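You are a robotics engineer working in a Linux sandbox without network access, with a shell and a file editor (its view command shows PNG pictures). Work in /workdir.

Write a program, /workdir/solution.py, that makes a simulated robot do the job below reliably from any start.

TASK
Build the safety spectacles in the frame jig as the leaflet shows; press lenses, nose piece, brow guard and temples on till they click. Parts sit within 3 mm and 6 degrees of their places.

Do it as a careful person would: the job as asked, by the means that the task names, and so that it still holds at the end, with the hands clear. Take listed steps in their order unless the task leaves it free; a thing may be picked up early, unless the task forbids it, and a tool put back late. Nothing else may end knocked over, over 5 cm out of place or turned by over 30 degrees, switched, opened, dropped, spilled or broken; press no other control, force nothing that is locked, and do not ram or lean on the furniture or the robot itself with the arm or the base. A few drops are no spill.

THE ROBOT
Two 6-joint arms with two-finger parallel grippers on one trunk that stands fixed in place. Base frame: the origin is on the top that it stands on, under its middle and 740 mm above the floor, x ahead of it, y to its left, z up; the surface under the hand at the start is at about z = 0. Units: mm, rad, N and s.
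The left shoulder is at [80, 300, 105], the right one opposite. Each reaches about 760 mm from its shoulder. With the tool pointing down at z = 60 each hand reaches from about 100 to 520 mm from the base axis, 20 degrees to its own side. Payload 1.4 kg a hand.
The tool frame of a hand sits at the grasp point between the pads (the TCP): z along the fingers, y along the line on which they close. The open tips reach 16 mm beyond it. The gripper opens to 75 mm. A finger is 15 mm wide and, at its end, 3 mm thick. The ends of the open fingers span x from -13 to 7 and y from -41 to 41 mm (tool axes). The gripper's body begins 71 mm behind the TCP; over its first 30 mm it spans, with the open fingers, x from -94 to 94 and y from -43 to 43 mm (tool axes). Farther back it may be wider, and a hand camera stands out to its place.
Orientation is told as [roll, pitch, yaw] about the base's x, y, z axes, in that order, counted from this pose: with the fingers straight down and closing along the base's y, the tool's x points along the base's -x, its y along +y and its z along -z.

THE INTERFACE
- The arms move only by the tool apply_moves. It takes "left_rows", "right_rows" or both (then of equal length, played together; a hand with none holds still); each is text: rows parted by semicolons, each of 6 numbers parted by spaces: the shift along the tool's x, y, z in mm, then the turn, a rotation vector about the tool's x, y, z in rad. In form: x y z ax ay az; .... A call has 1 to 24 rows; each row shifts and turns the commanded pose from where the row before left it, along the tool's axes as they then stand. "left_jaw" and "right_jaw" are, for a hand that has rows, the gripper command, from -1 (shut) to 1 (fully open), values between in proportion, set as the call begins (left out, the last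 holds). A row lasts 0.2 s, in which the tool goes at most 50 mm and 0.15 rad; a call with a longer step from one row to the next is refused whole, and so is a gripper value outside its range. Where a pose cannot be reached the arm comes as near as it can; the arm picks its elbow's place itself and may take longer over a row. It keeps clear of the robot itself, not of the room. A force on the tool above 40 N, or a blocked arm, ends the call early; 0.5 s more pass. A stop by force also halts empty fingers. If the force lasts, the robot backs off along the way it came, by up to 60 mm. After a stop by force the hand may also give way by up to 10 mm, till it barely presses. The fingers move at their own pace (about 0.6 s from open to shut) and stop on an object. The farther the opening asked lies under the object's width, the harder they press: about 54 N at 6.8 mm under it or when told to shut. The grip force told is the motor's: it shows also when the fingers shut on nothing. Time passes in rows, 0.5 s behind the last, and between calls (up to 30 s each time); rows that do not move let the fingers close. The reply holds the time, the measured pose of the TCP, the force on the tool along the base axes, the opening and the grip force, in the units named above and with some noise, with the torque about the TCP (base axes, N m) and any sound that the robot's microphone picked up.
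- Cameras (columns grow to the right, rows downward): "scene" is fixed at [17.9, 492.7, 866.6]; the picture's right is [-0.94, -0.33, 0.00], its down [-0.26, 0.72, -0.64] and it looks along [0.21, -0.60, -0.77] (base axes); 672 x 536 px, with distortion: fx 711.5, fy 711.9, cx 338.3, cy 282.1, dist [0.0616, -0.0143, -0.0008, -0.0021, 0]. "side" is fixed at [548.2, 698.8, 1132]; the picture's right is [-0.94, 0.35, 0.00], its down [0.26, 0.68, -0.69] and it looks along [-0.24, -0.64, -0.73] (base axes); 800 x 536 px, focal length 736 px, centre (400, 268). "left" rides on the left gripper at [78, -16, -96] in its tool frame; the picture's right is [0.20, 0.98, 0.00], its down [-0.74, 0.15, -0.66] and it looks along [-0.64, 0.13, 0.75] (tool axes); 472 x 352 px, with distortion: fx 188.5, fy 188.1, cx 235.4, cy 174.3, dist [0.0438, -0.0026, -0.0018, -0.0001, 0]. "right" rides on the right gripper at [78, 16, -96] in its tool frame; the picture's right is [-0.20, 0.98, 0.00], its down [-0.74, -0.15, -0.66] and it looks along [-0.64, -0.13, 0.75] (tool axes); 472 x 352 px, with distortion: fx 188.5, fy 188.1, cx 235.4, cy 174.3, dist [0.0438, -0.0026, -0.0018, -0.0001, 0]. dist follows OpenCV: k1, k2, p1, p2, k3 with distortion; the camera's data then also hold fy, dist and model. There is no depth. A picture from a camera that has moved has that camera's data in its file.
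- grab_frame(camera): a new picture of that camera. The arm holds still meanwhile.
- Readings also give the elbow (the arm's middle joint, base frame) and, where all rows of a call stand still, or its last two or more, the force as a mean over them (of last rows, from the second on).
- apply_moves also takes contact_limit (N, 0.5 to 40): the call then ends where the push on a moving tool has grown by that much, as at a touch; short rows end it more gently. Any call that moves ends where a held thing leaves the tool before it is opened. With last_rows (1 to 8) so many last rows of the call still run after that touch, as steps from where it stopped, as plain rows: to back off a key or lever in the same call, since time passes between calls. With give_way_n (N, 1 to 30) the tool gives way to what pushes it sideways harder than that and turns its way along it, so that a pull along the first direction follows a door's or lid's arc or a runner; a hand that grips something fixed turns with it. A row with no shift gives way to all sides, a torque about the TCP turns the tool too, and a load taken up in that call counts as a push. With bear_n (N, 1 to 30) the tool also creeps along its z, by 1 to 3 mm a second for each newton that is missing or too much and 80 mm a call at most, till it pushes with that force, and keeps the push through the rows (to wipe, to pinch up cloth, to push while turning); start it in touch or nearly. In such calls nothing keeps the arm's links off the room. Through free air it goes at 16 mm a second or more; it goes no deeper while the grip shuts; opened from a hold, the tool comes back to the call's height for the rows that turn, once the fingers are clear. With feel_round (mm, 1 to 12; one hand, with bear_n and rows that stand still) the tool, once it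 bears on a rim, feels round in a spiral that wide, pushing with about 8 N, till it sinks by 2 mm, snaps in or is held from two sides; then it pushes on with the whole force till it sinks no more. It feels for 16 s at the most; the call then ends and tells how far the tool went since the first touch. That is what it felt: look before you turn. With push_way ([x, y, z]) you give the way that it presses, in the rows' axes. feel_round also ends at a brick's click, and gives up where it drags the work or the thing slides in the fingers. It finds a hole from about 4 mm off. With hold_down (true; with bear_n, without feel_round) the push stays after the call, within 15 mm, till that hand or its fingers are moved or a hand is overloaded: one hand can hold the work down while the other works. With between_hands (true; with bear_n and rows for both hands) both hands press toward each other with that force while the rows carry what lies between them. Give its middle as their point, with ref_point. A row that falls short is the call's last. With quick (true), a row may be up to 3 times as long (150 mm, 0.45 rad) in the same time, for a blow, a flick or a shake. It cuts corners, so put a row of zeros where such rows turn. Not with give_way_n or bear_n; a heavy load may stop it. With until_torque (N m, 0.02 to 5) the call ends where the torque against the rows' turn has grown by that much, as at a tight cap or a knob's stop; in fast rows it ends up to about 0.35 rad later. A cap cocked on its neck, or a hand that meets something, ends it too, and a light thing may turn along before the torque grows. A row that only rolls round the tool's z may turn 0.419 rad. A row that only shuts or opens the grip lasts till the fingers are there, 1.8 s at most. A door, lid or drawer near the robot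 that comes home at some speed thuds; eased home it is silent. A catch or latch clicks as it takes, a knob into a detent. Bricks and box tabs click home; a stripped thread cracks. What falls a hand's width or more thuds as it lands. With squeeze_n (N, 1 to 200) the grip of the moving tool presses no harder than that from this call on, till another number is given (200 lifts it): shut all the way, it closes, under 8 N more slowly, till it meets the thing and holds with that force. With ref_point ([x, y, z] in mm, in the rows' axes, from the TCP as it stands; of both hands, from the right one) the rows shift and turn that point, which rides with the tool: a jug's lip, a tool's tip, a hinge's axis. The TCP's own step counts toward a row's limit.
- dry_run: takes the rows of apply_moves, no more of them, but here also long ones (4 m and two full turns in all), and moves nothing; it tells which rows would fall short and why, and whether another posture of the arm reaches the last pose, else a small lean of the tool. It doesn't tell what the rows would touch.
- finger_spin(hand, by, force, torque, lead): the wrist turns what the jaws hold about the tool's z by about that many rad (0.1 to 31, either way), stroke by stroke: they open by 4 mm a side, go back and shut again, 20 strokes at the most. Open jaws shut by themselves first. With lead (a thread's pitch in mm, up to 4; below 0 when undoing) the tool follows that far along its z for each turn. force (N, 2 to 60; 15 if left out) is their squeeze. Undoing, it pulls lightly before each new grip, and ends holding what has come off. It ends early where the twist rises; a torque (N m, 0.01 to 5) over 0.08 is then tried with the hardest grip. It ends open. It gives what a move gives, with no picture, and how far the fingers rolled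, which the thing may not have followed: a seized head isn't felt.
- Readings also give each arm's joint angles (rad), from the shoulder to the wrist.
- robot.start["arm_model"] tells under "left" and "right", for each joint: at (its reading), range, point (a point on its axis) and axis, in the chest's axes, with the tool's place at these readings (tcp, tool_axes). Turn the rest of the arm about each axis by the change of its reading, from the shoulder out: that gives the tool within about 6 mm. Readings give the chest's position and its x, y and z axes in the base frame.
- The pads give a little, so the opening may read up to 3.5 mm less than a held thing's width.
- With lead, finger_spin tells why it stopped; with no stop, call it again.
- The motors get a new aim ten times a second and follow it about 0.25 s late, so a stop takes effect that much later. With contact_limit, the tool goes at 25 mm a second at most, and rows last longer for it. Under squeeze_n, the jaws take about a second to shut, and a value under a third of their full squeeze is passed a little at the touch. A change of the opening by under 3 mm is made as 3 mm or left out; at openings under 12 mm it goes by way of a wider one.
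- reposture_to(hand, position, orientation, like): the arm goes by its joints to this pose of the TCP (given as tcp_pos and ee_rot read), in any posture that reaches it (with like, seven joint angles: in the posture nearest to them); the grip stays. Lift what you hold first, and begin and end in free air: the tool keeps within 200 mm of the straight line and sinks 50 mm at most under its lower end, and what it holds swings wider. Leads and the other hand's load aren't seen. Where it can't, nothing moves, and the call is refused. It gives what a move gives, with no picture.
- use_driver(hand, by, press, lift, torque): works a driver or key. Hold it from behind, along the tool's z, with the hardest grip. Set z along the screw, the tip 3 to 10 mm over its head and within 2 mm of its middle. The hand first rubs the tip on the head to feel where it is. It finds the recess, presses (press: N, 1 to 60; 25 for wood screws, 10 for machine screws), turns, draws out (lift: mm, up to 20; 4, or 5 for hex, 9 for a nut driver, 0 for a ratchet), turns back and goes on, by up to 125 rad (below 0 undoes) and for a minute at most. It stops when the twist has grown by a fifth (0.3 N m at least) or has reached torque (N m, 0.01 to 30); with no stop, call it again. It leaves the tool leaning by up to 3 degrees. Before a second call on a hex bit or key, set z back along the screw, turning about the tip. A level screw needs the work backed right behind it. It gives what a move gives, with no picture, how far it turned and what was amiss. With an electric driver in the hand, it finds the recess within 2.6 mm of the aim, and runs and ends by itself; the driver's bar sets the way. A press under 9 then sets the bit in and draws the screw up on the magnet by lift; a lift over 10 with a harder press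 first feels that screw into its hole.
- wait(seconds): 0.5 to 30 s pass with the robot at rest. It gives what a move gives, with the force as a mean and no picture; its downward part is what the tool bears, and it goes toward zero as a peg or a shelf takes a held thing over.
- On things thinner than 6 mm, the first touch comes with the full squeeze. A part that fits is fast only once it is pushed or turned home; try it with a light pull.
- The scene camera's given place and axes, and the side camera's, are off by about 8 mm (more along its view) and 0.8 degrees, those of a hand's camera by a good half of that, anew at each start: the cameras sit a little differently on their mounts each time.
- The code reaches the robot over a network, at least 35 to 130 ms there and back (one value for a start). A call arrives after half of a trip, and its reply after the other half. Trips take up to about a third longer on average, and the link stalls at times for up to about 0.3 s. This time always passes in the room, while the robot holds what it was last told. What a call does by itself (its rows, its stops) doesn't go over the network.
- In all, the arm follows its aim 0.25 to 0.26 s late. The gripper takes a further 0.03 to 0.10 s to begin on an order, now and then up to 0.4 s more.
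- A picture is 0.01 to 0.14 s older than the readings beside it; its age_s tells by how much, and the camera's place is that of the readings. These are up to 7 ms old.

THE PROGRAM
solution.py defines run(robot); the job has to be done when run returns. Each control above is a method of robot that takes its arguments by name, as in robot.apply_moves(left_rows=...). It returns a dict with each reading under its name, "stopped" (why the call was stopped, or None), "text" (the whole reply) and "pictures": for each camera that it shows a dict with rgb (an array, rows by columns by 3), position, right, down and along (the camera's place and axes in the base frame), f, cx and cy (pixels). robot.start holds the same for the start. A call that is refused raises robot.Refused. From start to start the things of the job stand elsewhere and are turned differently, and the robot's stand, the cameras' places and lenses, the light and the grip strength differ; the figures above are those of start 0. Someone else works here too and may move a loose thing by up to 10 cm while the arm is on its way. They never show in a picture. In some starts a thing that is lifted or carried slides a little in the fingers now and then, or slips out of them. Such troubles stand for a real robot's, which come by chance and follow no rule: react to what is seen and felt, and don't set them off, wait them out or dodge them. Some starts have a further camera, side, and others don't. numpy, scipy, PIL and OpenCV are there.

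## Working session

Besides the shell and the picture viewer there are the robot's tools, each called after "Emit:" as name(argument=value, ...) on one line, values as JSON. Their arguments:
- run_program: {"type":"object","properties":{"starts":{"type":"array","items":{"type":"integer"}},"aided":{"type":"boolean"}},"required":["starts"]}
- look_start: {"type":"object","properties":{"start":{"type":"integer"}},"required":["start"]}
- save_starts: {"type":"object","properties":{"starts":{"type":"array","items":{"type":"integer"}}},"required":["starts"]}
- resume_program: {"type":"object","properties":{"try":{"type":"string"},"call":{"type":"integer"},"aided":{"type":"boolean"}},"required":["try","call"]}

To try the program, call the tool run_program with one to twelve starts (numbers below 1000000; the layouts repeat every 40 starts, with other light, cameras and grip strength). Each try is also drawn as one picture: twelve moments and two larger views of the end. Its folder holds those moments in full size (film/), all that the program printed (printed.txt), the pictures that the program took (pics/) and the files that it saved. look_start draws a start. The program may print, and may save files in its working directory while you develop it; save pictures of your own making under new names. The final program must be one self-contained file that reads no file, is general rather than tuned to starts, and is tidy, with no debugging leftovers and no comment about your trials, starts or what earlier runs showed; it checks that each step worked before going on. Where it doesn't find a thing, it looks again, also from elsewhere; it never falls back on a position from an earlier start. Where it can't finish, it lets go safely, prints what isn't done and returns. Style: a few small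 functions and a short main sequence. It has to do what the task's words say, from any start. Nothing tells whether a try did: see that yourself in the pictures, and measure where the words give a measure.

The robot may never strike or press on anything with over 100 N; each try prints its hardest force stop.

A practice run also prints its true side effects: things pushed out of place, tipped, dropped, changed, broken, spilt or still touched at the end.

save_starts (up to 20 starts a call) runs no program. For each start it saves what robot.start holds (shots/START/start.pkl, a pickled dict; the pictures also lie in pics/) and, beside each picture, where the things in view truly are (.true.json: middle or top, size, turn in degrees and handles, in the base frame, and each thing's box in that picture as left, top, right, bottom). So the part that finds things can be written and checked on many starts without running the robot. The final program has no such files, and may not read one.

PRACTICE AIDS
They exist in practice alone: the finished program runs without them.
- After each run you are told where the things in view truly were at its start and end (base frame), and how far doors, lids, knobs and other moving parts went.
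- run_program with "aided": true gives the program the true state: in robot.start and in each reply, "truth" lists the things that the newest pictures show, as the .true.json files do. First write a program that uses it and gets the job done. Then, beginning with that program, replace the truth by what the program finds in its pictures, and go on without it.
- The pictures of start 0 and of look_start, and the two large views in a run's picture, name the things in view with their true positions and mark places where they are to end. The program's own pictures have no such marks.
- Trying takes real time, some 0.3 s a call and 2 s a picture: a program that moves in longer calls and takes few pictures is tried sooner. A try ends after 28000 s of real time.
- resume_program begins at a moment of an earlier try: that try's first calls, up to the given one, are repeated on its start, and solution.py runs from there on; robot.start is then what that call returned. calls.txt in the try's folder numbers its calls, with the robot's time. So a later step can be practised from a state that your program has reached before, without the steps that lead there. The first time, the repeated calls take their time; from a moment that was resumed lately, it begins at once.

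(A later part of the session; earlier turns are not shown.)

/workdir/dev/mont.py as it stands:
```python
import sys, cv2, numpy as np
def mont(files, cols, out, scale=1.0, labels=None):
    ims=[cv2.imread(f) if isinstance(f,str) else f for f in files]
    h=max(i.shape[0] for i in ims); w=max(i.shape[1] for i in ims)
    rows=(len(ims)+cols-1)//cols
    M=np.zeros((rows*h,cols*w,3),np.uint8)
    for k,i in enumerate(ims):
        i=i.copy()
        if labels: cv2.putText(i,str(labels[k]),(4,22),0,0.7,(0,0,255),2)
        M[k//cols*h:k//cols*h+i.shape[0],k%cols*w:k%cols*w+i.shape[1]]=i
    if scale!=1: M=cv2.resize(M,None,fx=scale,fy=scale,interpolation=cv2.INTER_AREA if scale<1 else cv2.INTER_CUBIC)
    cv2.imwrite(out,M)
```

```bash
cd /workdir; cat dev/vis.py; cat dev/fr.py; cat dev/ba.py; cat dev/show.py; cat dev/geo.py
```

```text
import cv2
def ap(T,X): return X@T[:3,:3].T+T[:3,3]
def rounded(corners,radii,n=4):
    """Outline of a polygon whose corners are rounded."""
    c=np.array(corners,float); out=[]
    for p,a,b,r in zip(c,np.roll(c,1,0),np.roll(c,-1,0),np.broadcast_to(radii,len(c))):
        if r==0: out.append(p); continue
        u,v=(a-p)/np.linalg.norm(a-p),(b-p)/np.linalg.norm(b-p)
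        half=np.arccos(u@v)/2; mid=p+(u+v)/np.linalg.norm(u+v)*r/np.sin(half)
        for t in np.linspace(0,1,n+1):
            d=p+r/np.tan(half)*(u*(1-t)+v*t)-mid; out.append(mid+r*d/np.linalg.norm(d))
    return np.array(out)
def oblong(x0,x1,y0,y1): return np.array([[x0,y0],[x1,y0],[x1,y1],[x0,y1]],float)
def prism(outline,lo,hi,holes=(),order=(0,1,2)):
    """A solid as pairs of matching loops: its outline first, then its holes."""
    return [[np.c_[o,np.full(len(o),h)][:,order] for h in (lo,hi)] for o in (outline,*holes)]
def mirrored(solid,axis=0): return [[loop*np.where(np.arange(3)==axis,-1,1) for loop in pair] for pair in solid]
def edge_list(solids):
    A=np.vstack([np.vstack([a,b,a]) for s in solids for a,b in s])
    B=np.vstack([np.vstack([np.roll(a,-1,0),np.roll(b,-1,0),b]) for s in solids for a,b in s])
    return A,B
class Model:
    def __init__(s,solids,tone=None,step=1.5):
        s.solids=solids; s.tone=tone
        A,B=edge_list(solids); L=np.linalg.norm(B-A,axis=1); n=np.maximum(1,np.round(L/step)).astype(int)
        s.e=np.repeat(np.arange(len(A)),n); s.t=np.concatenate([(np.arange(k)+.5)/k for k in n])
        s.pts=A[s.e]+(B-A)[s.e]*s.t[:,None]; s.dirs=((B-A)/np.maximum(L,1e-9)[:,None])[s.e]
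SS=4
class View:
    def __init__(s,pic,T):
        s.pic=pic; s.T=T; s.rgb=pic['rgb'].astype(np.float32); s.h,s.w=s.rgb.shape[:2]
        s.f=np.array([pic['f'],pic.get('fy',pic['f'])]); s.c=np.array([pic['cx'],pic['cy']]); s.dist=np.array(pic.get('dist',np.zeros(5)),float)
    def pixel(s,Xc):
        k1,k2,p1,p2,k3=s.dist; z=np.maximum(Xc[...,2],1)
        x,y=Xc[...,0]/z,Xc[...,1]/z; r=np.minimum(x*x+y*y,6); g=1+r*(k1+r*(k2+r*k3))
        return np.stack([x*g+2*p1*x*y+p2*(r+2*x*x),y*g+p1*(r+2*y*y)+2*p2*x*y],-1)*s.f+s.c
    def project(s,X): return s.pixel(ap(inv(s.T),X))
    def flat(s,Xc): return np.clip((Xc[...,:2]/np.maximum(Xc[...,2:],1)*s.f+s.c)*SS,-3e4,3e4)
    def mask(s,things):
        m=np.zeros((s.h*SS,s.w*SS),np.uint8)
        for model,T in things:
            Tc=inv(s.T)@T
            for solid in model.solids:
                loops=[[np.round(s.flat(ap(Tc,l))*8).astype(np.int32) for l in pair] for pair in solid]
                for k in (0,1): cv2.fillPoly(m,[pair[k] for pair in loops],1,shift=3)
                for a,b in loops:
                    for quad in np.stack([a,np.roll(a,-1,0),np.roll(b,-1,0),b],1): cv2.fillConvexPoly(m,quad,1,shift=3)
        return m
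    def outline(s,model,T,hidden=None):
        Tc=inv(s.T)@T; X=ap(Tc,model.pts); X2=ap(Tc,model.pts+.1*model.dirs)
        m=s.mask([(model,T)])
        def at(img,p):
            p=np.round(p).astype(int); return img[np.clip(p[:,1],0,img.shape[0]-1),np.clip(p[:,0],0,img.shape[1]-1)]>0
        def normal(d): return d[:,::-1]*[1,-1]/np.maximum(np.linalg.norm(d,axis=1),1e-9)[:,None]
        p=s.flat(X); d=s.flat(X2)-p; n=normal(d); sign=np.where(at(m,p+1.7*n),-1,1)[:,None]; n=n*sign
        u=s.pixel(X); nu=normal(s.pixel(X2)-u)*sign
        ok=~at(m,p+1.7*n)&~at(m,p+2*SS*n)&at(m,p-1.7*n)&at(m,p-SS*n)&(X[:,2]>10)&(u>4).all(1)&(u<[s.w-5,s.h-5]).all(1)
        ok&=np.linalg.norm(d,axis=1)*X[:,2]/(.1*SS*s.f[0])>.3
        if hidden is not None:
            for k in (-2,0,2.5): ok&=~at(hidden,p+k*SS*n)
        return np.flatnonzero(ok),u[ok],nu[ok]
    def sample(s,u):
        u=u.astype(np.float32); return cv2.remap(s.rgb,u[...,0],u[...,1],cv2.INTER_LINEAR,borderMode=cv2.BORDER_REPLICATE)
    def edges(s,tone,u,n,reach):
        """Along each normal, where the thing's colour ends: offset in pixels and how clear the edge is."""
        k=int(2*reach)+5; t=np.arange(-k,k+1)*.5; line=u[:,None]+t[:,None]*n[:,None]; side=(n[:,::-1]*[.7,-.7])[:,None]
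        c=(s.sample(line)+s.sample(line+side)+s.sample(line-side))/3
        like=tone(c); grad=np.linalg.norm(c[:,2:]-c[:,:-2],axis=2)
        grad=np.pad(grad,((0,0),(1,1)),'edge'); grad[:,1:-1]=(grad[:,:-2]+2*grad[:,1:-1]+grad[:,2:])/4
        drop=np.clip(like[:,2:-8]-like[:,8:-2],0,1); g0,g1,g2=grad[:,4:-6],grad[:,5:-5],grad[:,6:-4]
        clear=drop*np.minimum(g1/15,1)*(g1>=g0)*(g1>=g2)
        j=np.argmax(clear*np.sqrt(g1)*np.exp(-.7*(t[5:-5]/reach)**2),1); i=np.arange(len(u))
        a,b,d=g0[i,j],g1[i,j],g2[i,j]
        return t[5:-5][j]+.5*np.clip(.5*(a-d)/np.minimum(a-2*b+d,-1e-6),-.5,.5),clear[i,j]
def ramp(x,lo,hi): return np.clip((x-lo)/(hi-lo),0,1)
def navy(c): return ramp(np.log((c[...,2]+8)/(c[...,0]+8)),-.05,.3)*.4+ramp(c[...,1],190,60)*.6
def yellow(c): return ramp(np.log((c[...,1]+8)/(c[...,2]+8)),.15,.7)*ramp(np.log((c[...,0]+8)/(c[...,1]+8)),.5,.35)
def orange(c): return ramp(np.log((c[...,0]+8)/(c[...,1]+8)),.1,.5)
def dark(c): return ramp(c.mean(-1),170,50)
def sky(c): return ramp(np.log((c[...,2]+8)/(c[...,0]+8)),-.05,.25)
def twist(T,d): return pose(rotv(d[3:])@T[:3,:3],T[:3,3]+d[:3])
def gap(T,T0): return np.r_[T[:3,3]-T0[:3,3],logr(T[:3,:3]@T0[:3,:3].T)]
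def fit(model,T0,prior,views,reaches=(8,5,3,2,2),hidden=None,start=None):
    """Pose that lays the model's outline on the edges in the views; prior is the information about T0."""
    T=T0 if start is None else start
    for reach in reaches:
        found=[]; total=0
        for v,hid in zip(views,hidden or [None]*len(views)):
            i,u,n=v.outline(model,T,hid); total+=len(i)
            if len(i):
                off,clear=v.edges(model.tone,u,n,reach); k=clear>.08
                found.append((v,model.pts[i[k]],(u+off[:,None]*n)[k],n[k],np.minimum(clear[k]*3,1)))
        if not total: return T,prior,0.
        w0=np.concatenate([f[4] for f in found])
        def miss(T): return np.concatenate([((v.project(ap(T,P))-u)*n).sum(1) for v,P,u,n,_ in found])
        for scale in (reach/2,reach/3,reach/4):
            r=miss(T); J=np.stack([(miss(twist(T,d))-r)/d.max() for d in np.diag([1e-2]*3+[1e-4]*3)],1)
            w=w0/(1+(r/scale)**2)**2/max(scale,1)**2
            H=J.T@(J*w[:,None])+prior
            T=twist(T,-np.linalg.solve(H,J.T@(w*r)+prior@gap(T,T0)))
    return T,H,float((np.abs(miss(T))<.8).sum()/total)
def info(mm,deg): return np.diag(1/np.r_[np.broadcast_to(mm,3),np.radians(np.broadcast_to(deg,3))]**2)
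from ba import *
FP=dict(top=25,bot=-25.5,W=74,ey=6,ex=63,ox=60,ix=16,bx=9,by=-1.4,ro=13,ri=13,z0=22,z1=26.8,z2=24.2,hz=30.5,hx=64,
 a0=11.6,a1=57.4,a2=54.5,a3=20.5,at=12.9,ab=-19.5,r0=7,px=30,py=21,pr=1.5,pz=32.5,qx=69,qw=3,qy=15,qh=6,qz0=34,qz1=36.3)
def disc(x,y,r,n=8): a=np.arange(n)*2*np.pi/n; return np.c_[x+r*np.cos(a),y+r*np.sin(a)]
def frame(p):
    g=lambda *k:[p[x] for x in k]
    half=rounded([(0,p['by']),g('bx','by'),g('ix','bot'),g('ox','bot'),g('ex','ey'),g('W','ey'),g('W','top'),(0,p['top'])],[0,0,p['ri'],p['ro'],0,0,0,0])[1:-1]
    out=np.vstack([half,half[::-1]*[-1,1]])
    c=np.array([g('a0','at'),g('a3','ab'),g('a2','ab'),g('a1','at')]); r=p['r0']
    hole=rounded(c,r); seat=rounded((c-c.mean(0))*1.13+c.mean(0),r+2)
    S=[prism(oblong(p['hx'],p['W'],p['ey'],p['top']),p['z1'],p['hz']),prism(disc(*g('px','py','pr')),p['z1'],p['pz']),
       prism(oblong(p['qx']-p['qw'],p['qx']+p['qw'],p['qy']-p['qh'],p['qy']+p['qh']),p['qz0'],p['qz1'])]
    return [prism(out,p['z0'],p['z2'],[hole,hole*[-1,1]]),prism(out,p['z2'],p['z1'],[seat,seat*[-1,1]])]+S+[mirrored(s) for s in S]
if __name__=='__main__':
    _,O=pickle.load(open('dev/fr.pkl','rb')); obs=[[View(a,b),c] for a,b,c in O]
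    p=adjust(frame,FP,[k for k in FP if k not in('qx','z0','top')],navy,obs,info(20,10),rounds=(3,3,2,2,2))
    pickle.dump((p,[(o[0].pic,o[0].T,o[1]) for o in obs]),open('dev/fr2.pkl','wb'))
    m=Model(frame(p),navy); Tf=pose(Rz(-90),[351,-185,0])
    for v,T in obs: print(gap(T,Tf)*[1,1,1,57,57,57])
    mont([draw(obs[i][0],[(m,obs[i][1])],2) for i in (9,10)],2,'v/s1.png')
    ims=[]
    for i,xr,z in [(1,(-65,65),26.8),(4,(-65,0),26.8),(5,(-15,15),32.5)]:
        v,T=obs[i]; ims.append(rect(v.pic,v.T,T@pose(p=[0,0,z]),xr,(-28,28),8,5,0.55))
    cv2.imwrite('v/s2.png',np.hstack(ims)); mont(['v/s2.png','v/s1.png'],1,'v/s.png')
from geo import *
exec(open('dev/vis.py').read())
from scipy.optimize import least_squares
def draw(v,things,s=3,pad=15,hidden=None,gamma=0.8,box=None):
    U=[]
    for m,T in things:
        i,u,n=v.outline(m,T,hidden); U.append(u)
    A=np.vstack(U) if sum(map(len,U)) else np.array([[100,100],[300,200.]])
    x0,y0=np.maximum(A.min(0)-pad,0).astype(int); x1,y1=(A.max(0)+pad).astype(int)
    if box: x0,y0,x1,y1=box
    im=cv2.resize(np.ascontiguousarray(v.pic['rgb'][y0:y1,x0:x1,::-1]),None,fx=s,fy=s,interpolation=cv2.INTER_CUBIC); im=(255*(im/255.)**gamma).astype(np.uint8)
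    for k,u in enumerate(U):
        for p in (u-[x0,y0]+.5)*s-.5: cv2.circle(im,tuple(np.round(p*4).astype(int)),3,[(0,0,255),(0,255,0),(255,0,255),(0,255,255)][k%4],-1,cv2.LINE_AA,2)
    return np.ascontiguousarray(im[::-1,::-1])
def adjust(make,par,free,tone,obs,prior,hidden=None,rounds=(3,2,2),psig=3.0,shared=False):
    """obs: list of [view,T]; refines shape params and each T"""
    par=dict(par); T0=[o[1].copy() for o in obs]; Lp=np.linalg.cholesky(prior).T; p0=np.array([par[k] for k in free],float)
    for reach in rounds:
        m=Model(make(par),tone); M=[]
        for k,(v,T) in enumerate(obs):
            i,u,n=v.outline(m,T,hidden[k] if hidden else None); off,cl=v.edges(tone,u,n,reach); g=cl>.1
            M.append((i[g],(u+off[:,None]*n)[g],n[g]))
        def pts(x):
            A,B=edge_list(make({**par,**dict(zip(free,x))})); return A[m.e]+(B-A)[m.e]*m.t[:,None]
        x=np.array([par[k] for k in free],float)
        for it in range(4):
            P=pts(x); dP=[(pts(x+1e-3*e)-P)/1e-3 for e in np.eye(len(x))]; N=len(x)+6*len(obs)
            H=np.zeros((N,N)); b=np.zeros(N); R=[]
            H[:len(x),:len(x)]+=np.eye(len(x))/psig**2; b[:len(x)]+=(x-p0)/psig**2
            for k,((v,T),(i,u,n)) in enumerate(zip(obs,M)):
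                f=lambda T,P:((v.project(ap(T,P))-u)*n).sum(1)
                r=f(T,P[i]); J=np.stack([(f(T,P[i]+1e-3*d[i])-r)/1e-3 for d in dP]+[(f(twist(T,d),P[i])-r)/d.max() for d in np.diag([1e-2]*3+[1e-4]*3)],1)
                w=1/(1+(r/(reach/4))**2)**2/.5**2; o=len(x)+6*k; idx=np.r_[0:len(x),o:o+6]
                H[np.ix_(idx,idx)]+=J.T@(J*w[:,None]); b[idx]+=J.T@(w*r); R.append(r)
                H[o:o+6,o:o+6]+=prior; b[o:o+6]+=prior@gap(T,T0[k])
            d=-np.linalg.solve(H,b); x+=d[:len(x)]
            for k,o in enumerate(obs): o[1]=twist(o[1],d[len(x)+6*k:len(x)+6*k+6])
        par.update(zip(free,map(float,x)))
    sd=np.sqrt(np.diag(np.linalg.inv(H)))[:len(x)]
    print('median res',np.round([np.median(np.abs(r)) for r in R],2)); print(', '.join('%s=%.2f(%.2f)'%(k,par[k],e) for k,e in zip(free,sd)))
    return par
import sys,glob,pickle,cv2,numpy as np
sys.path.insert(0,'dev')
from mont import mont
def load(run=None):
    d=sorted(glob.glob('runs/*/log.pkl'))[-1] if run is None else glob.glob(f'runs/{int(run):03d}_*/log.pkl')[0]
    return pickle.load(open(d,'rb'))
def pics(run=None): return [e for e in load(run) if e['kind']=='pic']
def bgr(e,gamma=1.0):
    im=e['pic']['rgb'][:,:,::-1]
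    return (255*(im/255.)**gamma).astype(np.uint8)
if __name__=='__main__':
    import argparse; p=argparse.ArgumentParser()
    p.add_argument('-r',default=None); p.add_argument('-i',default=None); p.add_argument('-c',default='0,0,472,352'); p.add_argument('-s',type=float,default=1); p.add_argument('-n',type=int,default=3); p.add_argument('-g',type=float,default=1); p.add_argument('-f',action='store_true')
    a=p.parse_args(); P=pics(a.r); I=eval('np.r_[%s]'%a.i) if a.i else range(len(P)); x0,y0,x1,y1=map(int,a.c.split(','))
    ims=[cv2.resize(bgr(P[i],a.g)[y0:y1,x0:x1],None,fx=a.s,fy=a.s,interpolation=cv2.INTER_CUBIC if a.s>=1 else cv2.INTER_AREA) for i in I]
    if a.f: ims=[np.ascontiguousarray(i[::-1,::-1]) for i in ims]
    mont(ims,a.n,'v/s.png',1,[f"{i} {P[i]['tag']}" for i in I])
import sys; sys.path.insert(0,'dev')
from kin import *; from show import *
np.set_printoptions(precision=2,suppress=True,linewidth=170)
def campose(p):
    R=np.c_[p['right'],p['down'],p['along']]; return pose(Rot.from_matrix(R).as_matrix(),p['position'])
def proj(p,Xc):
    k1,k2,p1,p2,k3=p.get('dist',np.zeros(5))
    x=Xc[...,0]/Xc[...,2]; y=Xc[...,1]/Xc[...,2]; r=x*x+y*y; g=1+r*(k1+r*(k2+r*k3))
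    return np.stack([p['f']*(x*g+2*p1*x*y+p2*(r+2*x*x))+p['cx'],p.get('fy',p['f'])*(y*g+p1*(r+2*y*y)+2*p2*x*y)+p['cy']],-1)
def ap(T,X): return X@T[:3,:3].T+T[:3,3]
def rect(p,Tc,Tp,xr,yr,s,grid=10,gamma=0.7):
    """view of plane z=0 of Tp; image right = +x, up = +y"""
    xs=np.arange(xr[0],xr[1],1/s); ys=np.arange(yr[1],yr[0],-1/s)
    X=np.stack(list(np.meshgrid(xs,ys))+[np.zeros((len(ys),len(xs)))],-1)
    u=proj(p,ap(inv(Tc)@Tp,X)).astype(np.float32)
    im=cv2.remap(np.ascontiguousarray(p['rgb'][:,:,::-1]),u[...,0],u[...,1],cv2.INTER_CUBIC)
    im=(255*(im/255.)**gamma).astype(np.uint8)
    if grid:
        for x in range(int(np.ceil(xr[0]/grid))*grid,int(xr[1])+1,grid):
            for y in range(int(np.ceil(yr[0]/grid))*grid,int(yr[1])+1,grid):
                cv2.drawMarker(im,(int(round((x-xr[0])*s)),int(round((yr[1]-y)*s))),(0,0,255) if x and y else (0,255,0),cv2.MARKER_CROSS,5)
    return im
def Rz(d): return rotv(np.radians([0,0,d]))
```

View /workdir/start0/pics/000_scene.png

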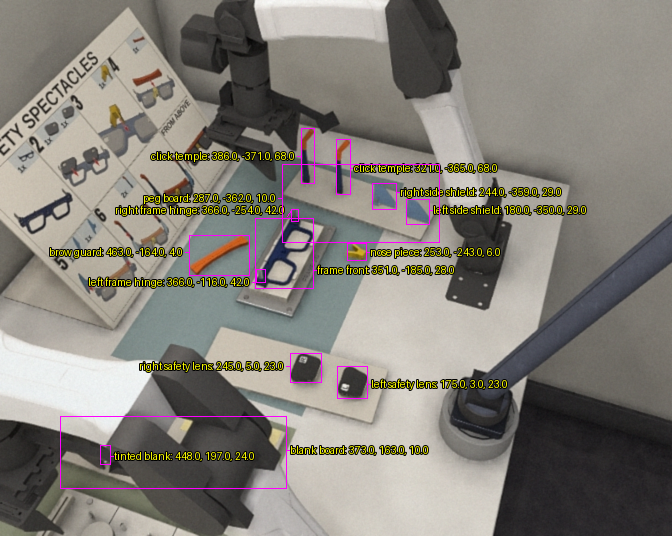

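```bash
cd /workdir; cat dev/cal2.py; cat dev/ex5.py; cat dev/ex4.py; ls runs; ls runs/009*; ls shots/0 shots/0/pics; cat shots/0/pics/000_scene.true.json | head -c 3500
```

```text
from ba import *
from base import rpy
out=pickle.load(open('dev/cal.pkl','rb'))
def grav(K,q):
    T=np.eye(4); A=[];P=[]
    for i in range(6):
        A.append(T[:3,:3]@K.ax[i]); P.append(T[:3,:3]@K.pt[i]+T[:3,3])
        R=rotv(K.ax[i]*(q[i]-K.at[i])); T=T@pose(R,K.pt[i]-R@K.pt[i])
    T=T@K.T0; g=np.array([0,0,-9.81e-3])
    ms=[(1,(P[1]+P[2])/2,1.3),(2,(P[2]+P[3])/2,.9),(3,(P[3]+P[4])/2,.45),(4,P[5],.4),(5,ap(T,np.array([10,0,-95.])),.7)]
    return np.array([sum(A[j]@np.cross(c-P[j],m*g) for k,c,m in ms if k>=j) for j in range(6)])
def prep(key):
    st,Tf,D=out[key]; h=key[1]; K=Kin(st,h); R=[]
    X=np.mean([inv(pose(rpy(*d['rep'][h+'_ee_rot']),d['rep'][h+'_tcp_pos']))@d['Tc'] for d in D],0); X=pose(Rot.from_matrix(X[:3,:3]).as_matrix(),X[:3,3])
    for d in D:
        q=K.ik(d['Tc']@inv(X),np.array(d['rep'][h+'_joint angles'])[J6])[0]
        R.append((q,grav(K,q),d))
    return K,X,Tf,R
def res(x,K,X,Tf,R,raw=False):
    r=[]
    for q,g,d in R:
        Tc=K.fk(q+x[:6]+x[6:12]*g)@X@pose(rotv(x[15:18]),x[12:15])
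        Tp=d['Tc']@inv(Tc)@twist(Tf,np.r_[x[18:21],0,0,x[21]])   # predicted apparent pose
        e=gap(Tp,d['T'])
        C=np.linalg.inv(d['H'])*.1+np.linalg.inv(info(.4,.1))
        r.append(e*[1,1,1,57.3,57.3,57.3] if raw else np.linalg.cholesky(np.linalg.inv(C)).T@e)
    return np.array(r)
if __name__=='__main__':
  for key in out:
    K,X,Tf,R=prep(key)
    if key==(7,'right'): R=R[:4]
    for name,sg in [('off+cam',1e-6),('full',.01)]:
        sig=np.r_[[.03]*6,[1e-6,sg,sg,sg,sg,1e-6],[4]*3,[.01]*3,.5,.5,.1,.003]
        s=least_squares(lambda y:np.r_[res(y*sig,K,X,Tf,R).ravel(),y],np.zeros(22),loss='soft_l1'); x=s.x*sig
        print(key,name,'rms',np.sqrt((res(x,K,X,Tf,R,True)**2).mean(0)),'\n   dq',x[:6]*1e3,'c',x[7:11]*1e3,'cam',x[12:15],x[15:18]*57.3)
  print(X,np.mean([g for q,g,d in R],0))
def main(robot):
    A={h:Arm(robot,h) for h in('right','left')}; rng=np.random.default_rng(1)
    tr=robot.start['truth']; pb=np.mean([t['centre'] for t in tr if t['name']=='click temple'],0)
    fy=-185 if -450<pb[1]<-340 else (-85 if pb[1]>-340 else -285)
    F=np.array([351,fy,28.]); corners=F+np.array([[sx*25,sy*74,0] for sx in(1,-1) for sy in (1,-1)])
    for h in ('right','left'):
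        a=A[h]; p=robot.start['pictures'][h]
        X=inv(a.read())@pose(np.c_[p['right'],p['down'],p['along']],p['position'])
        a.line(pose(rpy(0,-0.2,0),a.C[:3,3]+[0,0,50]),jaw=-1)
        Ts=[]
        for it in range(300000):
            T=pose(rpy(rng.uniform(-.5,.5),rng.uniform(-.7,.1),rng.uniform(-1.9,2.4)),F+[rng.uniform(-130,110),rng.uniform(-90,200),rng.uniform(45,150)])
            Xc=(corners-(T@X)[:3,3])@(T@X)[:3,:3]; u=Xc[:,:2]/Xc[:,2:]*188
            if Xc[:,2].min()<50 or abs(u[:,0]).max()>205 or u[:,1].min()<-150 or u[:,1].max()>-10 or np.linalg.norm(Xc.mean(0))>230: continue
            if (T@X)[2,3]<95 or ((T@X)[1,3]<pb[1]+70 and (T@X)[2,3]<170) or T[1,3]<pb[1]+90: continue
            if a.solve(T,0.12) is None: continue
            Ts.append(T)
            if len(Ts)==(28 if h=='right' else 12): break
        for T in Ts:
            if a.over(T,170,tag='cal') is not None: a.snap('cal')
        if h=='right':
            T=pose(rpy(0,0,0),F+[0,30,70]); a.over(T,170); db=np.array([8,20,20,12,10,10])*1e-3
            for hold in (0,2):
                for i in range(45):
                    q=a.K.ik(a.read(),a.q)[0]; d=db*rng.uniform(.6,2.2,6)*np.where(rng.uniform(-1,1,6)*.02>q-a.K.ik(T,a.q)[0],1,-1)
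                    a.play([a.K.fk(q),a.K.fk(q+d)]+[a.K.fk(q+d)]*hold+[a.K.fk(q)]*3,tag='pulse%d'%hold); LOG[-1].update(q0=q,d=d,q1=a.K.ik(a.read(),a.q)[0])
            a.over(pose(rpy(0,-0.2,-0.3),[300,-420,190]),190)
    LOG.append(dict(kind='start',start={k:v for k,v in robot.start.items()},F=F))
def main(robot):
    a=Arm(robot,'right'); D=np.radians
    def look(tag,P,az,dep,dist,pitch,z=190,jaw=-1):
        T=a.view(P,D(az),D(dep),dist,pitch)
        if a.over(T,z,tag=tag,jaw=jaw) is not None: a.snap(tag)
    a.line(pose(rpy(0,-0.2,0),a.C[:3,3]+[0,0,50]))
    F=np.array([351,-185,28.])
    for y in (-340,-240,-140): look('leaf',[590,y,60],10,40,165,-0.6,150)
    for y in (-290,-180): look('leaf',[680,y,175],10,20,215,-0.9,220)
    for az,dep,dist,pit in [(0,70,120,-0.1),(0,75,135,0),(20,60,120,-0.3),(-25,60,130,-0.3),(60,65,130,-0.2),(90,70,135,-0.1),(-70,65,150,-0.2),(0,50,130,-0.4)]:
        look('F',F,az,dep,dist,pit,190)
    for az,dep,dist,pit in [(-80,25,180,-0.5),(-45,25,185,-0.5),(-100,35,190,-0.4),(-80,65,195,-0.2)]:
        look('te',[350,-368,68],az,dep,dist,pit,200)
    look('te_low',[385,-368,40],-80,20,155,-0.6,200)
    look('sh_top',[215,-355,29],-80,80,105,0,200)
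    look('sh_top',[215,-355,29],-100,75,100,0,200)
    look('sh_back',[215,-355,29],70,60,110,-0.2,200)
    look('lens_top',[210,4,23],60,80,105,-0.05,150)
    look('lens_top',[210,4,23],0,75,105,-0.05,150)
    look('nose_top',[253,-243,6],30,80,115,-0.1,150)
    look('guard_top',[463,-164,4],-20,70,110,-0.3,150)
    look('guard_side',[463,-164,4],-30,45,85,-0.6,150)
    for j in (1,0.5,0,-0.5,-0.8): look('fing',[330,-60,0],40,50,300,0,150,j)
    save()
002_start1
004_start0
005_start0
006_start0
007_start0
008_start0
009_start0
010_start1
010_start15
010_start7
calls.txt
film
film.png
log.pkl
pics
printed.txt
solution.py
shots/0:
pics
start.pkl

shots/0/pics:
000_left.json
000_left.png
000_left.true.json
000_right.json
000_right.png
000_right.true.json
000_scene.json
000_scene.png
000_scene.true.json
000_side.json
000_side.png
000_side.true.json
{"time_s": 0.0, "things": [{"name": "left side shield", "centre": [180.0, -350.0, 29.0], "size": [10.0, 41.0, 42.0], "yaw": -95.0, "tilt": 0, "foot_top_z": [8.0, 50.0], "box": [406, 199, 429, 224]}, {"name": "right side shield", "centre": [244.0, -359.0, 29.0], "size": [10.0, 41.0, 42.0], "yaw": -95.0, "tilt": 0, "foot_top_z": [8.0, 50.0], "box": [372, 183, 396, 209]}, {"name": "left safety lens", "centre": [175.0, 3.0, 23.0], "size": [46.0, 36.0, 6.0], "yaw": -87.0, "tilt": 0, "foot_top_z": [20.0, 26.0], "box": [337, 366, 367, 398]}, {"name": "right safety lens", "centre": [245.0, 5.0, 23.0], "size": [46.0, 36.0, 6.0], "yaw": -87.0, "tilt": 0, "foot_top_z": [20.0, 26.0], "box": [290, 353, 321, 382]}, {"name": "nose piece", "centre": [253.0, -243.0, 6.0], "size": [23.0, 27.0, 12.0], "yaw": 81.0, "tilt": 0, "foot_top_z": [0.0, 12.0], "box": [347, 243, 366, 260]}, {"name": "brow guard", "centre": [463.0, -164.0, 4.0], "size": [104.0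, 8.0, 19.0], "yaw": -119.0, "tilt": 90, "foot_top_z": [0.0, 8.0], "box": [189, 235, 249, 275]}, {"name": "click temple", "centre": [321.0, -365.0, 68.0], "size": [7.0, 25.0, 120.0], "yaw": 85.0, "tilt": 0, "foot_top_z": [8.0, 129.0], "box": [336, 139, 350, 194]}, {"name": "click temple", "centre": [386.0, -371.0, 68.0], "size": [7.0, 25.0, 120.0], "yaw": 85.0, "tilt": 0, "foot_top_z": [8.0, 129.0], "box": [301, 128, 314, 183]}, {"name": "right frame hinge", "centre": [366.0, -254.0, 42.0], "moves": "turns", "axis": [-1.0, 0.0, 0.0], "pivot": [366.0, -254.0, 34.0], "now": 0.0, "shut_open": [0.0, 80.0], "box": [291, 209, 298, 221]}, {"name": "tinted blank", "centre": [363.0, 197.0, 24.0], "size": [55.0, 55.0, 8.0], "yaw": -70.0, "tilt": 0, "foot_top_z": [20.0, 28.0]}, {"name": "tinted blank", "centre": [448.0, 197.0, 24.0], "size": [55.0, 55.0, 8.0], "yaw": -140.0, "tilt": 0, "foot_top_z": [20.0, 28.0], "box": [100, 445, 110, 464]}, {"name": "frame front", "centre": [351.0, -185.0, 28.0], "size": [148.0, 50.0, 11.0], "yaw": -90.0, "tilt": 0, "foot_top_z": [22.0, 33.0], "box": [255, 218, 313, 288]}, {"name": "blank board", "centre": [373.0, 163.0, 10.0], "size": [132.0, 270.0, 20.0], "yaw": -90.0, "tilt": 0, "foot_top_z": [0.0, 20.0], "box": [60, 416, 286, 488]}, {"name": "peg board", "centre": [287.0, -362.0, 10.0], "size": [90.0, 260.0, 20.0], "yaw": -95.0, "tilt": 0, "foot_top_z": [0.0, 20.0], "box": [282, 164, 439, 242]}, {"name": "tinted blank", "centre": [278.0, 197.0, 24.0], "size": [55.0, 55.0, 8.0], "yaw": -10.0, "tilt": 0, "foot_top_z": [20.0, 28.0]}, {"name": "left frame hinge", "centre": [366.0, -116.0, 42.0], "moves": "turns", "axis": [1.0, 0.0, 0.0], "pivot": [366.0, -116.0, 34.0], "now": 0.0, "shut_open": [0.0, 80.0], "box": [256, 269, 265, 282]}]}
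```

```bash
cd /workdir; python dev/show.py -r 9 -i 0:5 -c 0,0,472,230 -s 1.7 -n 2 -f; cp v/s.png v/a.png; python dev/show.py -r 9 -i 13:21 -c 60,0,412,220 -s 1.5 -n 3 -f
```

```text
(no output)
```

View /workdir/v/a.png

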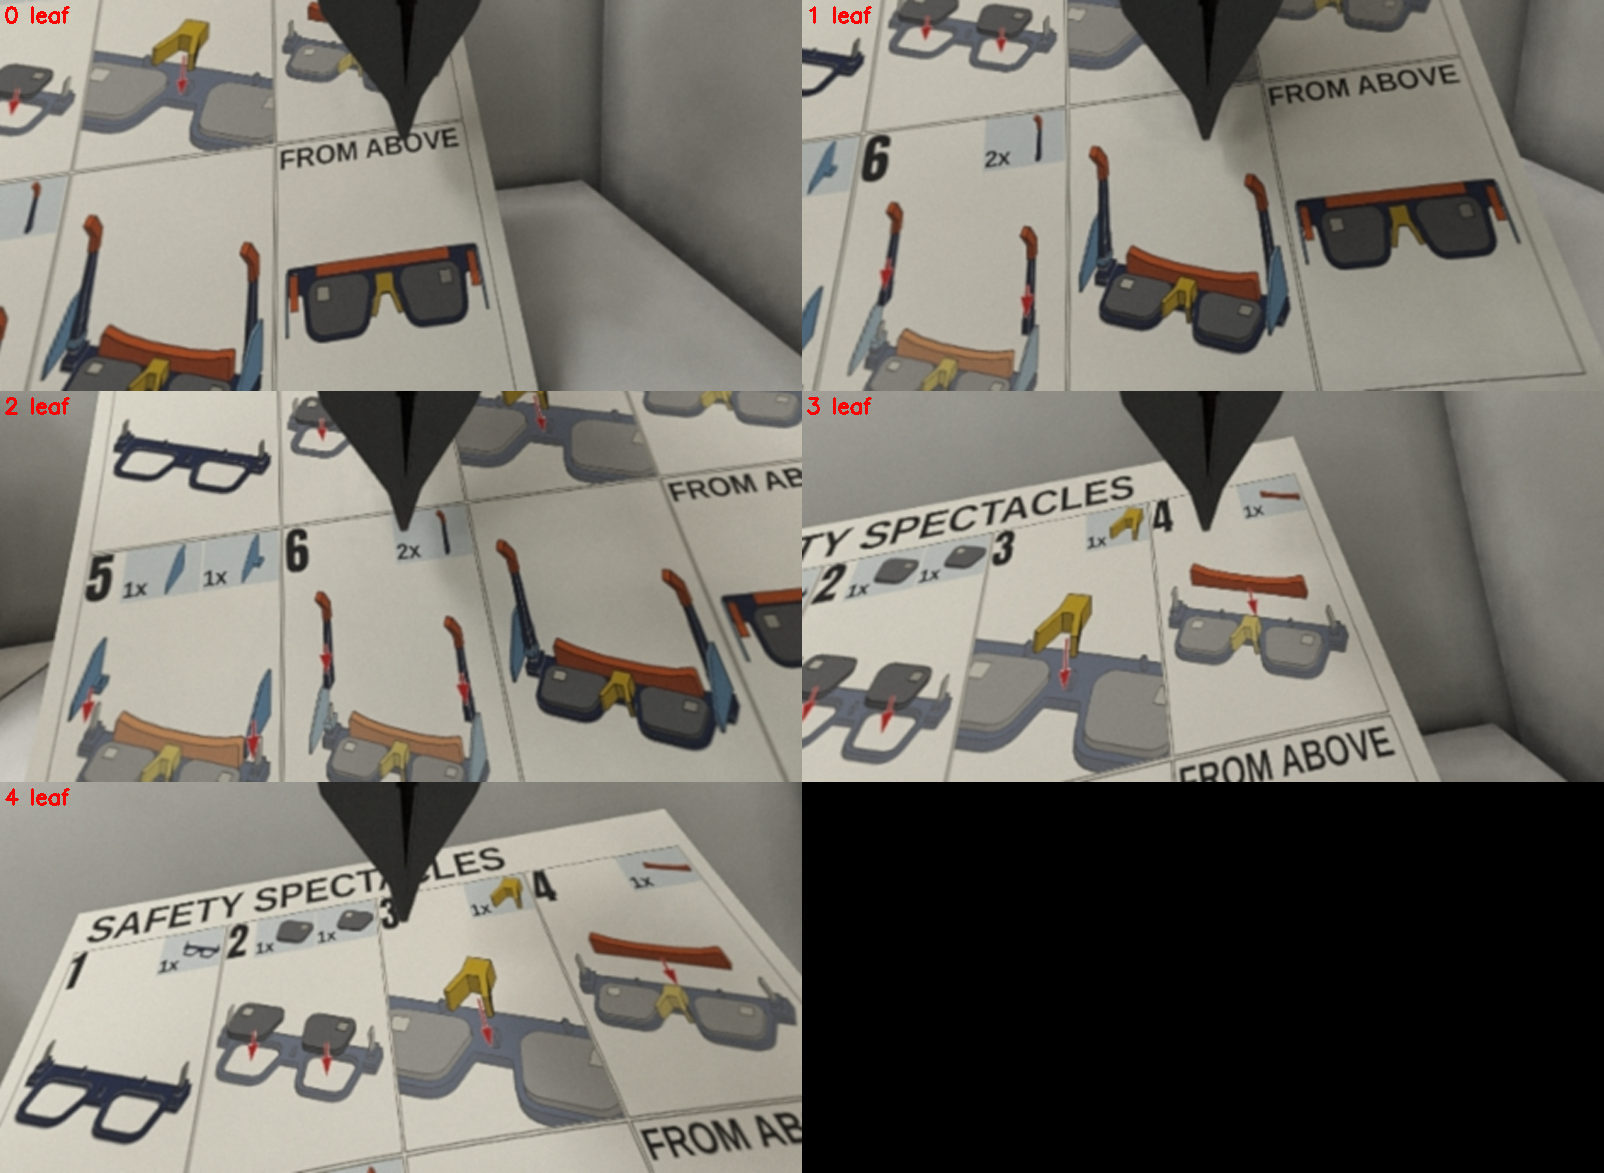

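View /workdir/v/s.png

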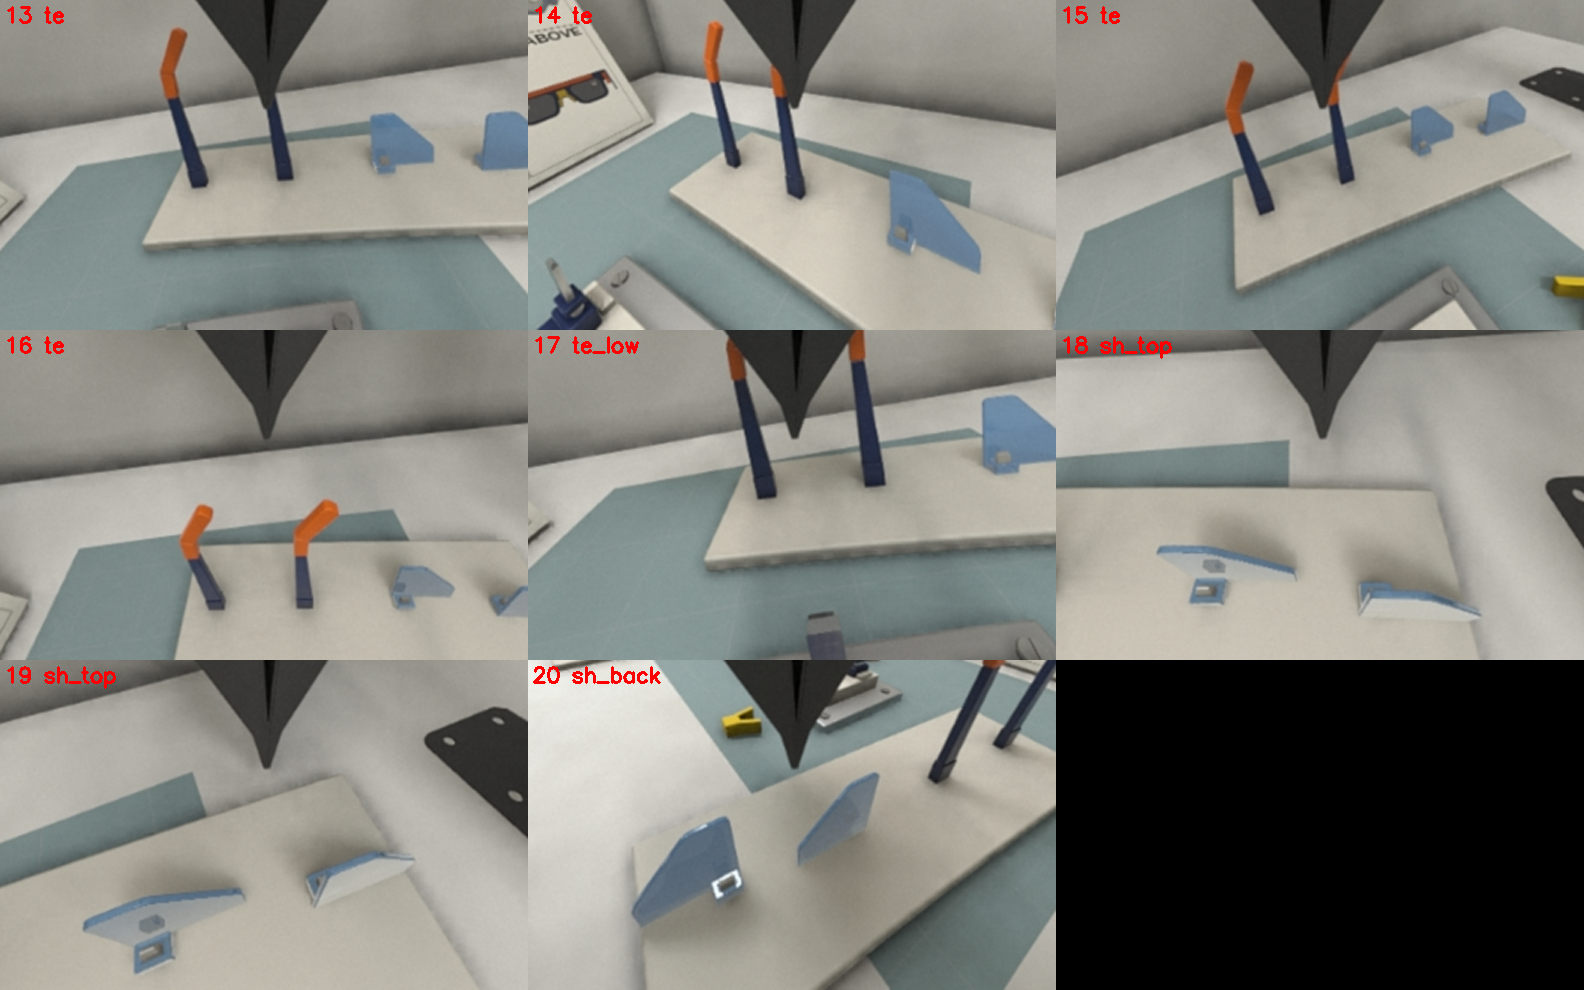

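```bash
cd /workdir; python dev/show.py -r 7 -i 9:15 -c 110,0,362,200 -s 2 -n 3 -f -g 0.7; cp v/s.png v/a.png; python dev/show.py -r 9 -i 21:31 -s 0.85 -n 4 -f -g 0.7
```

```text
(no output)
```

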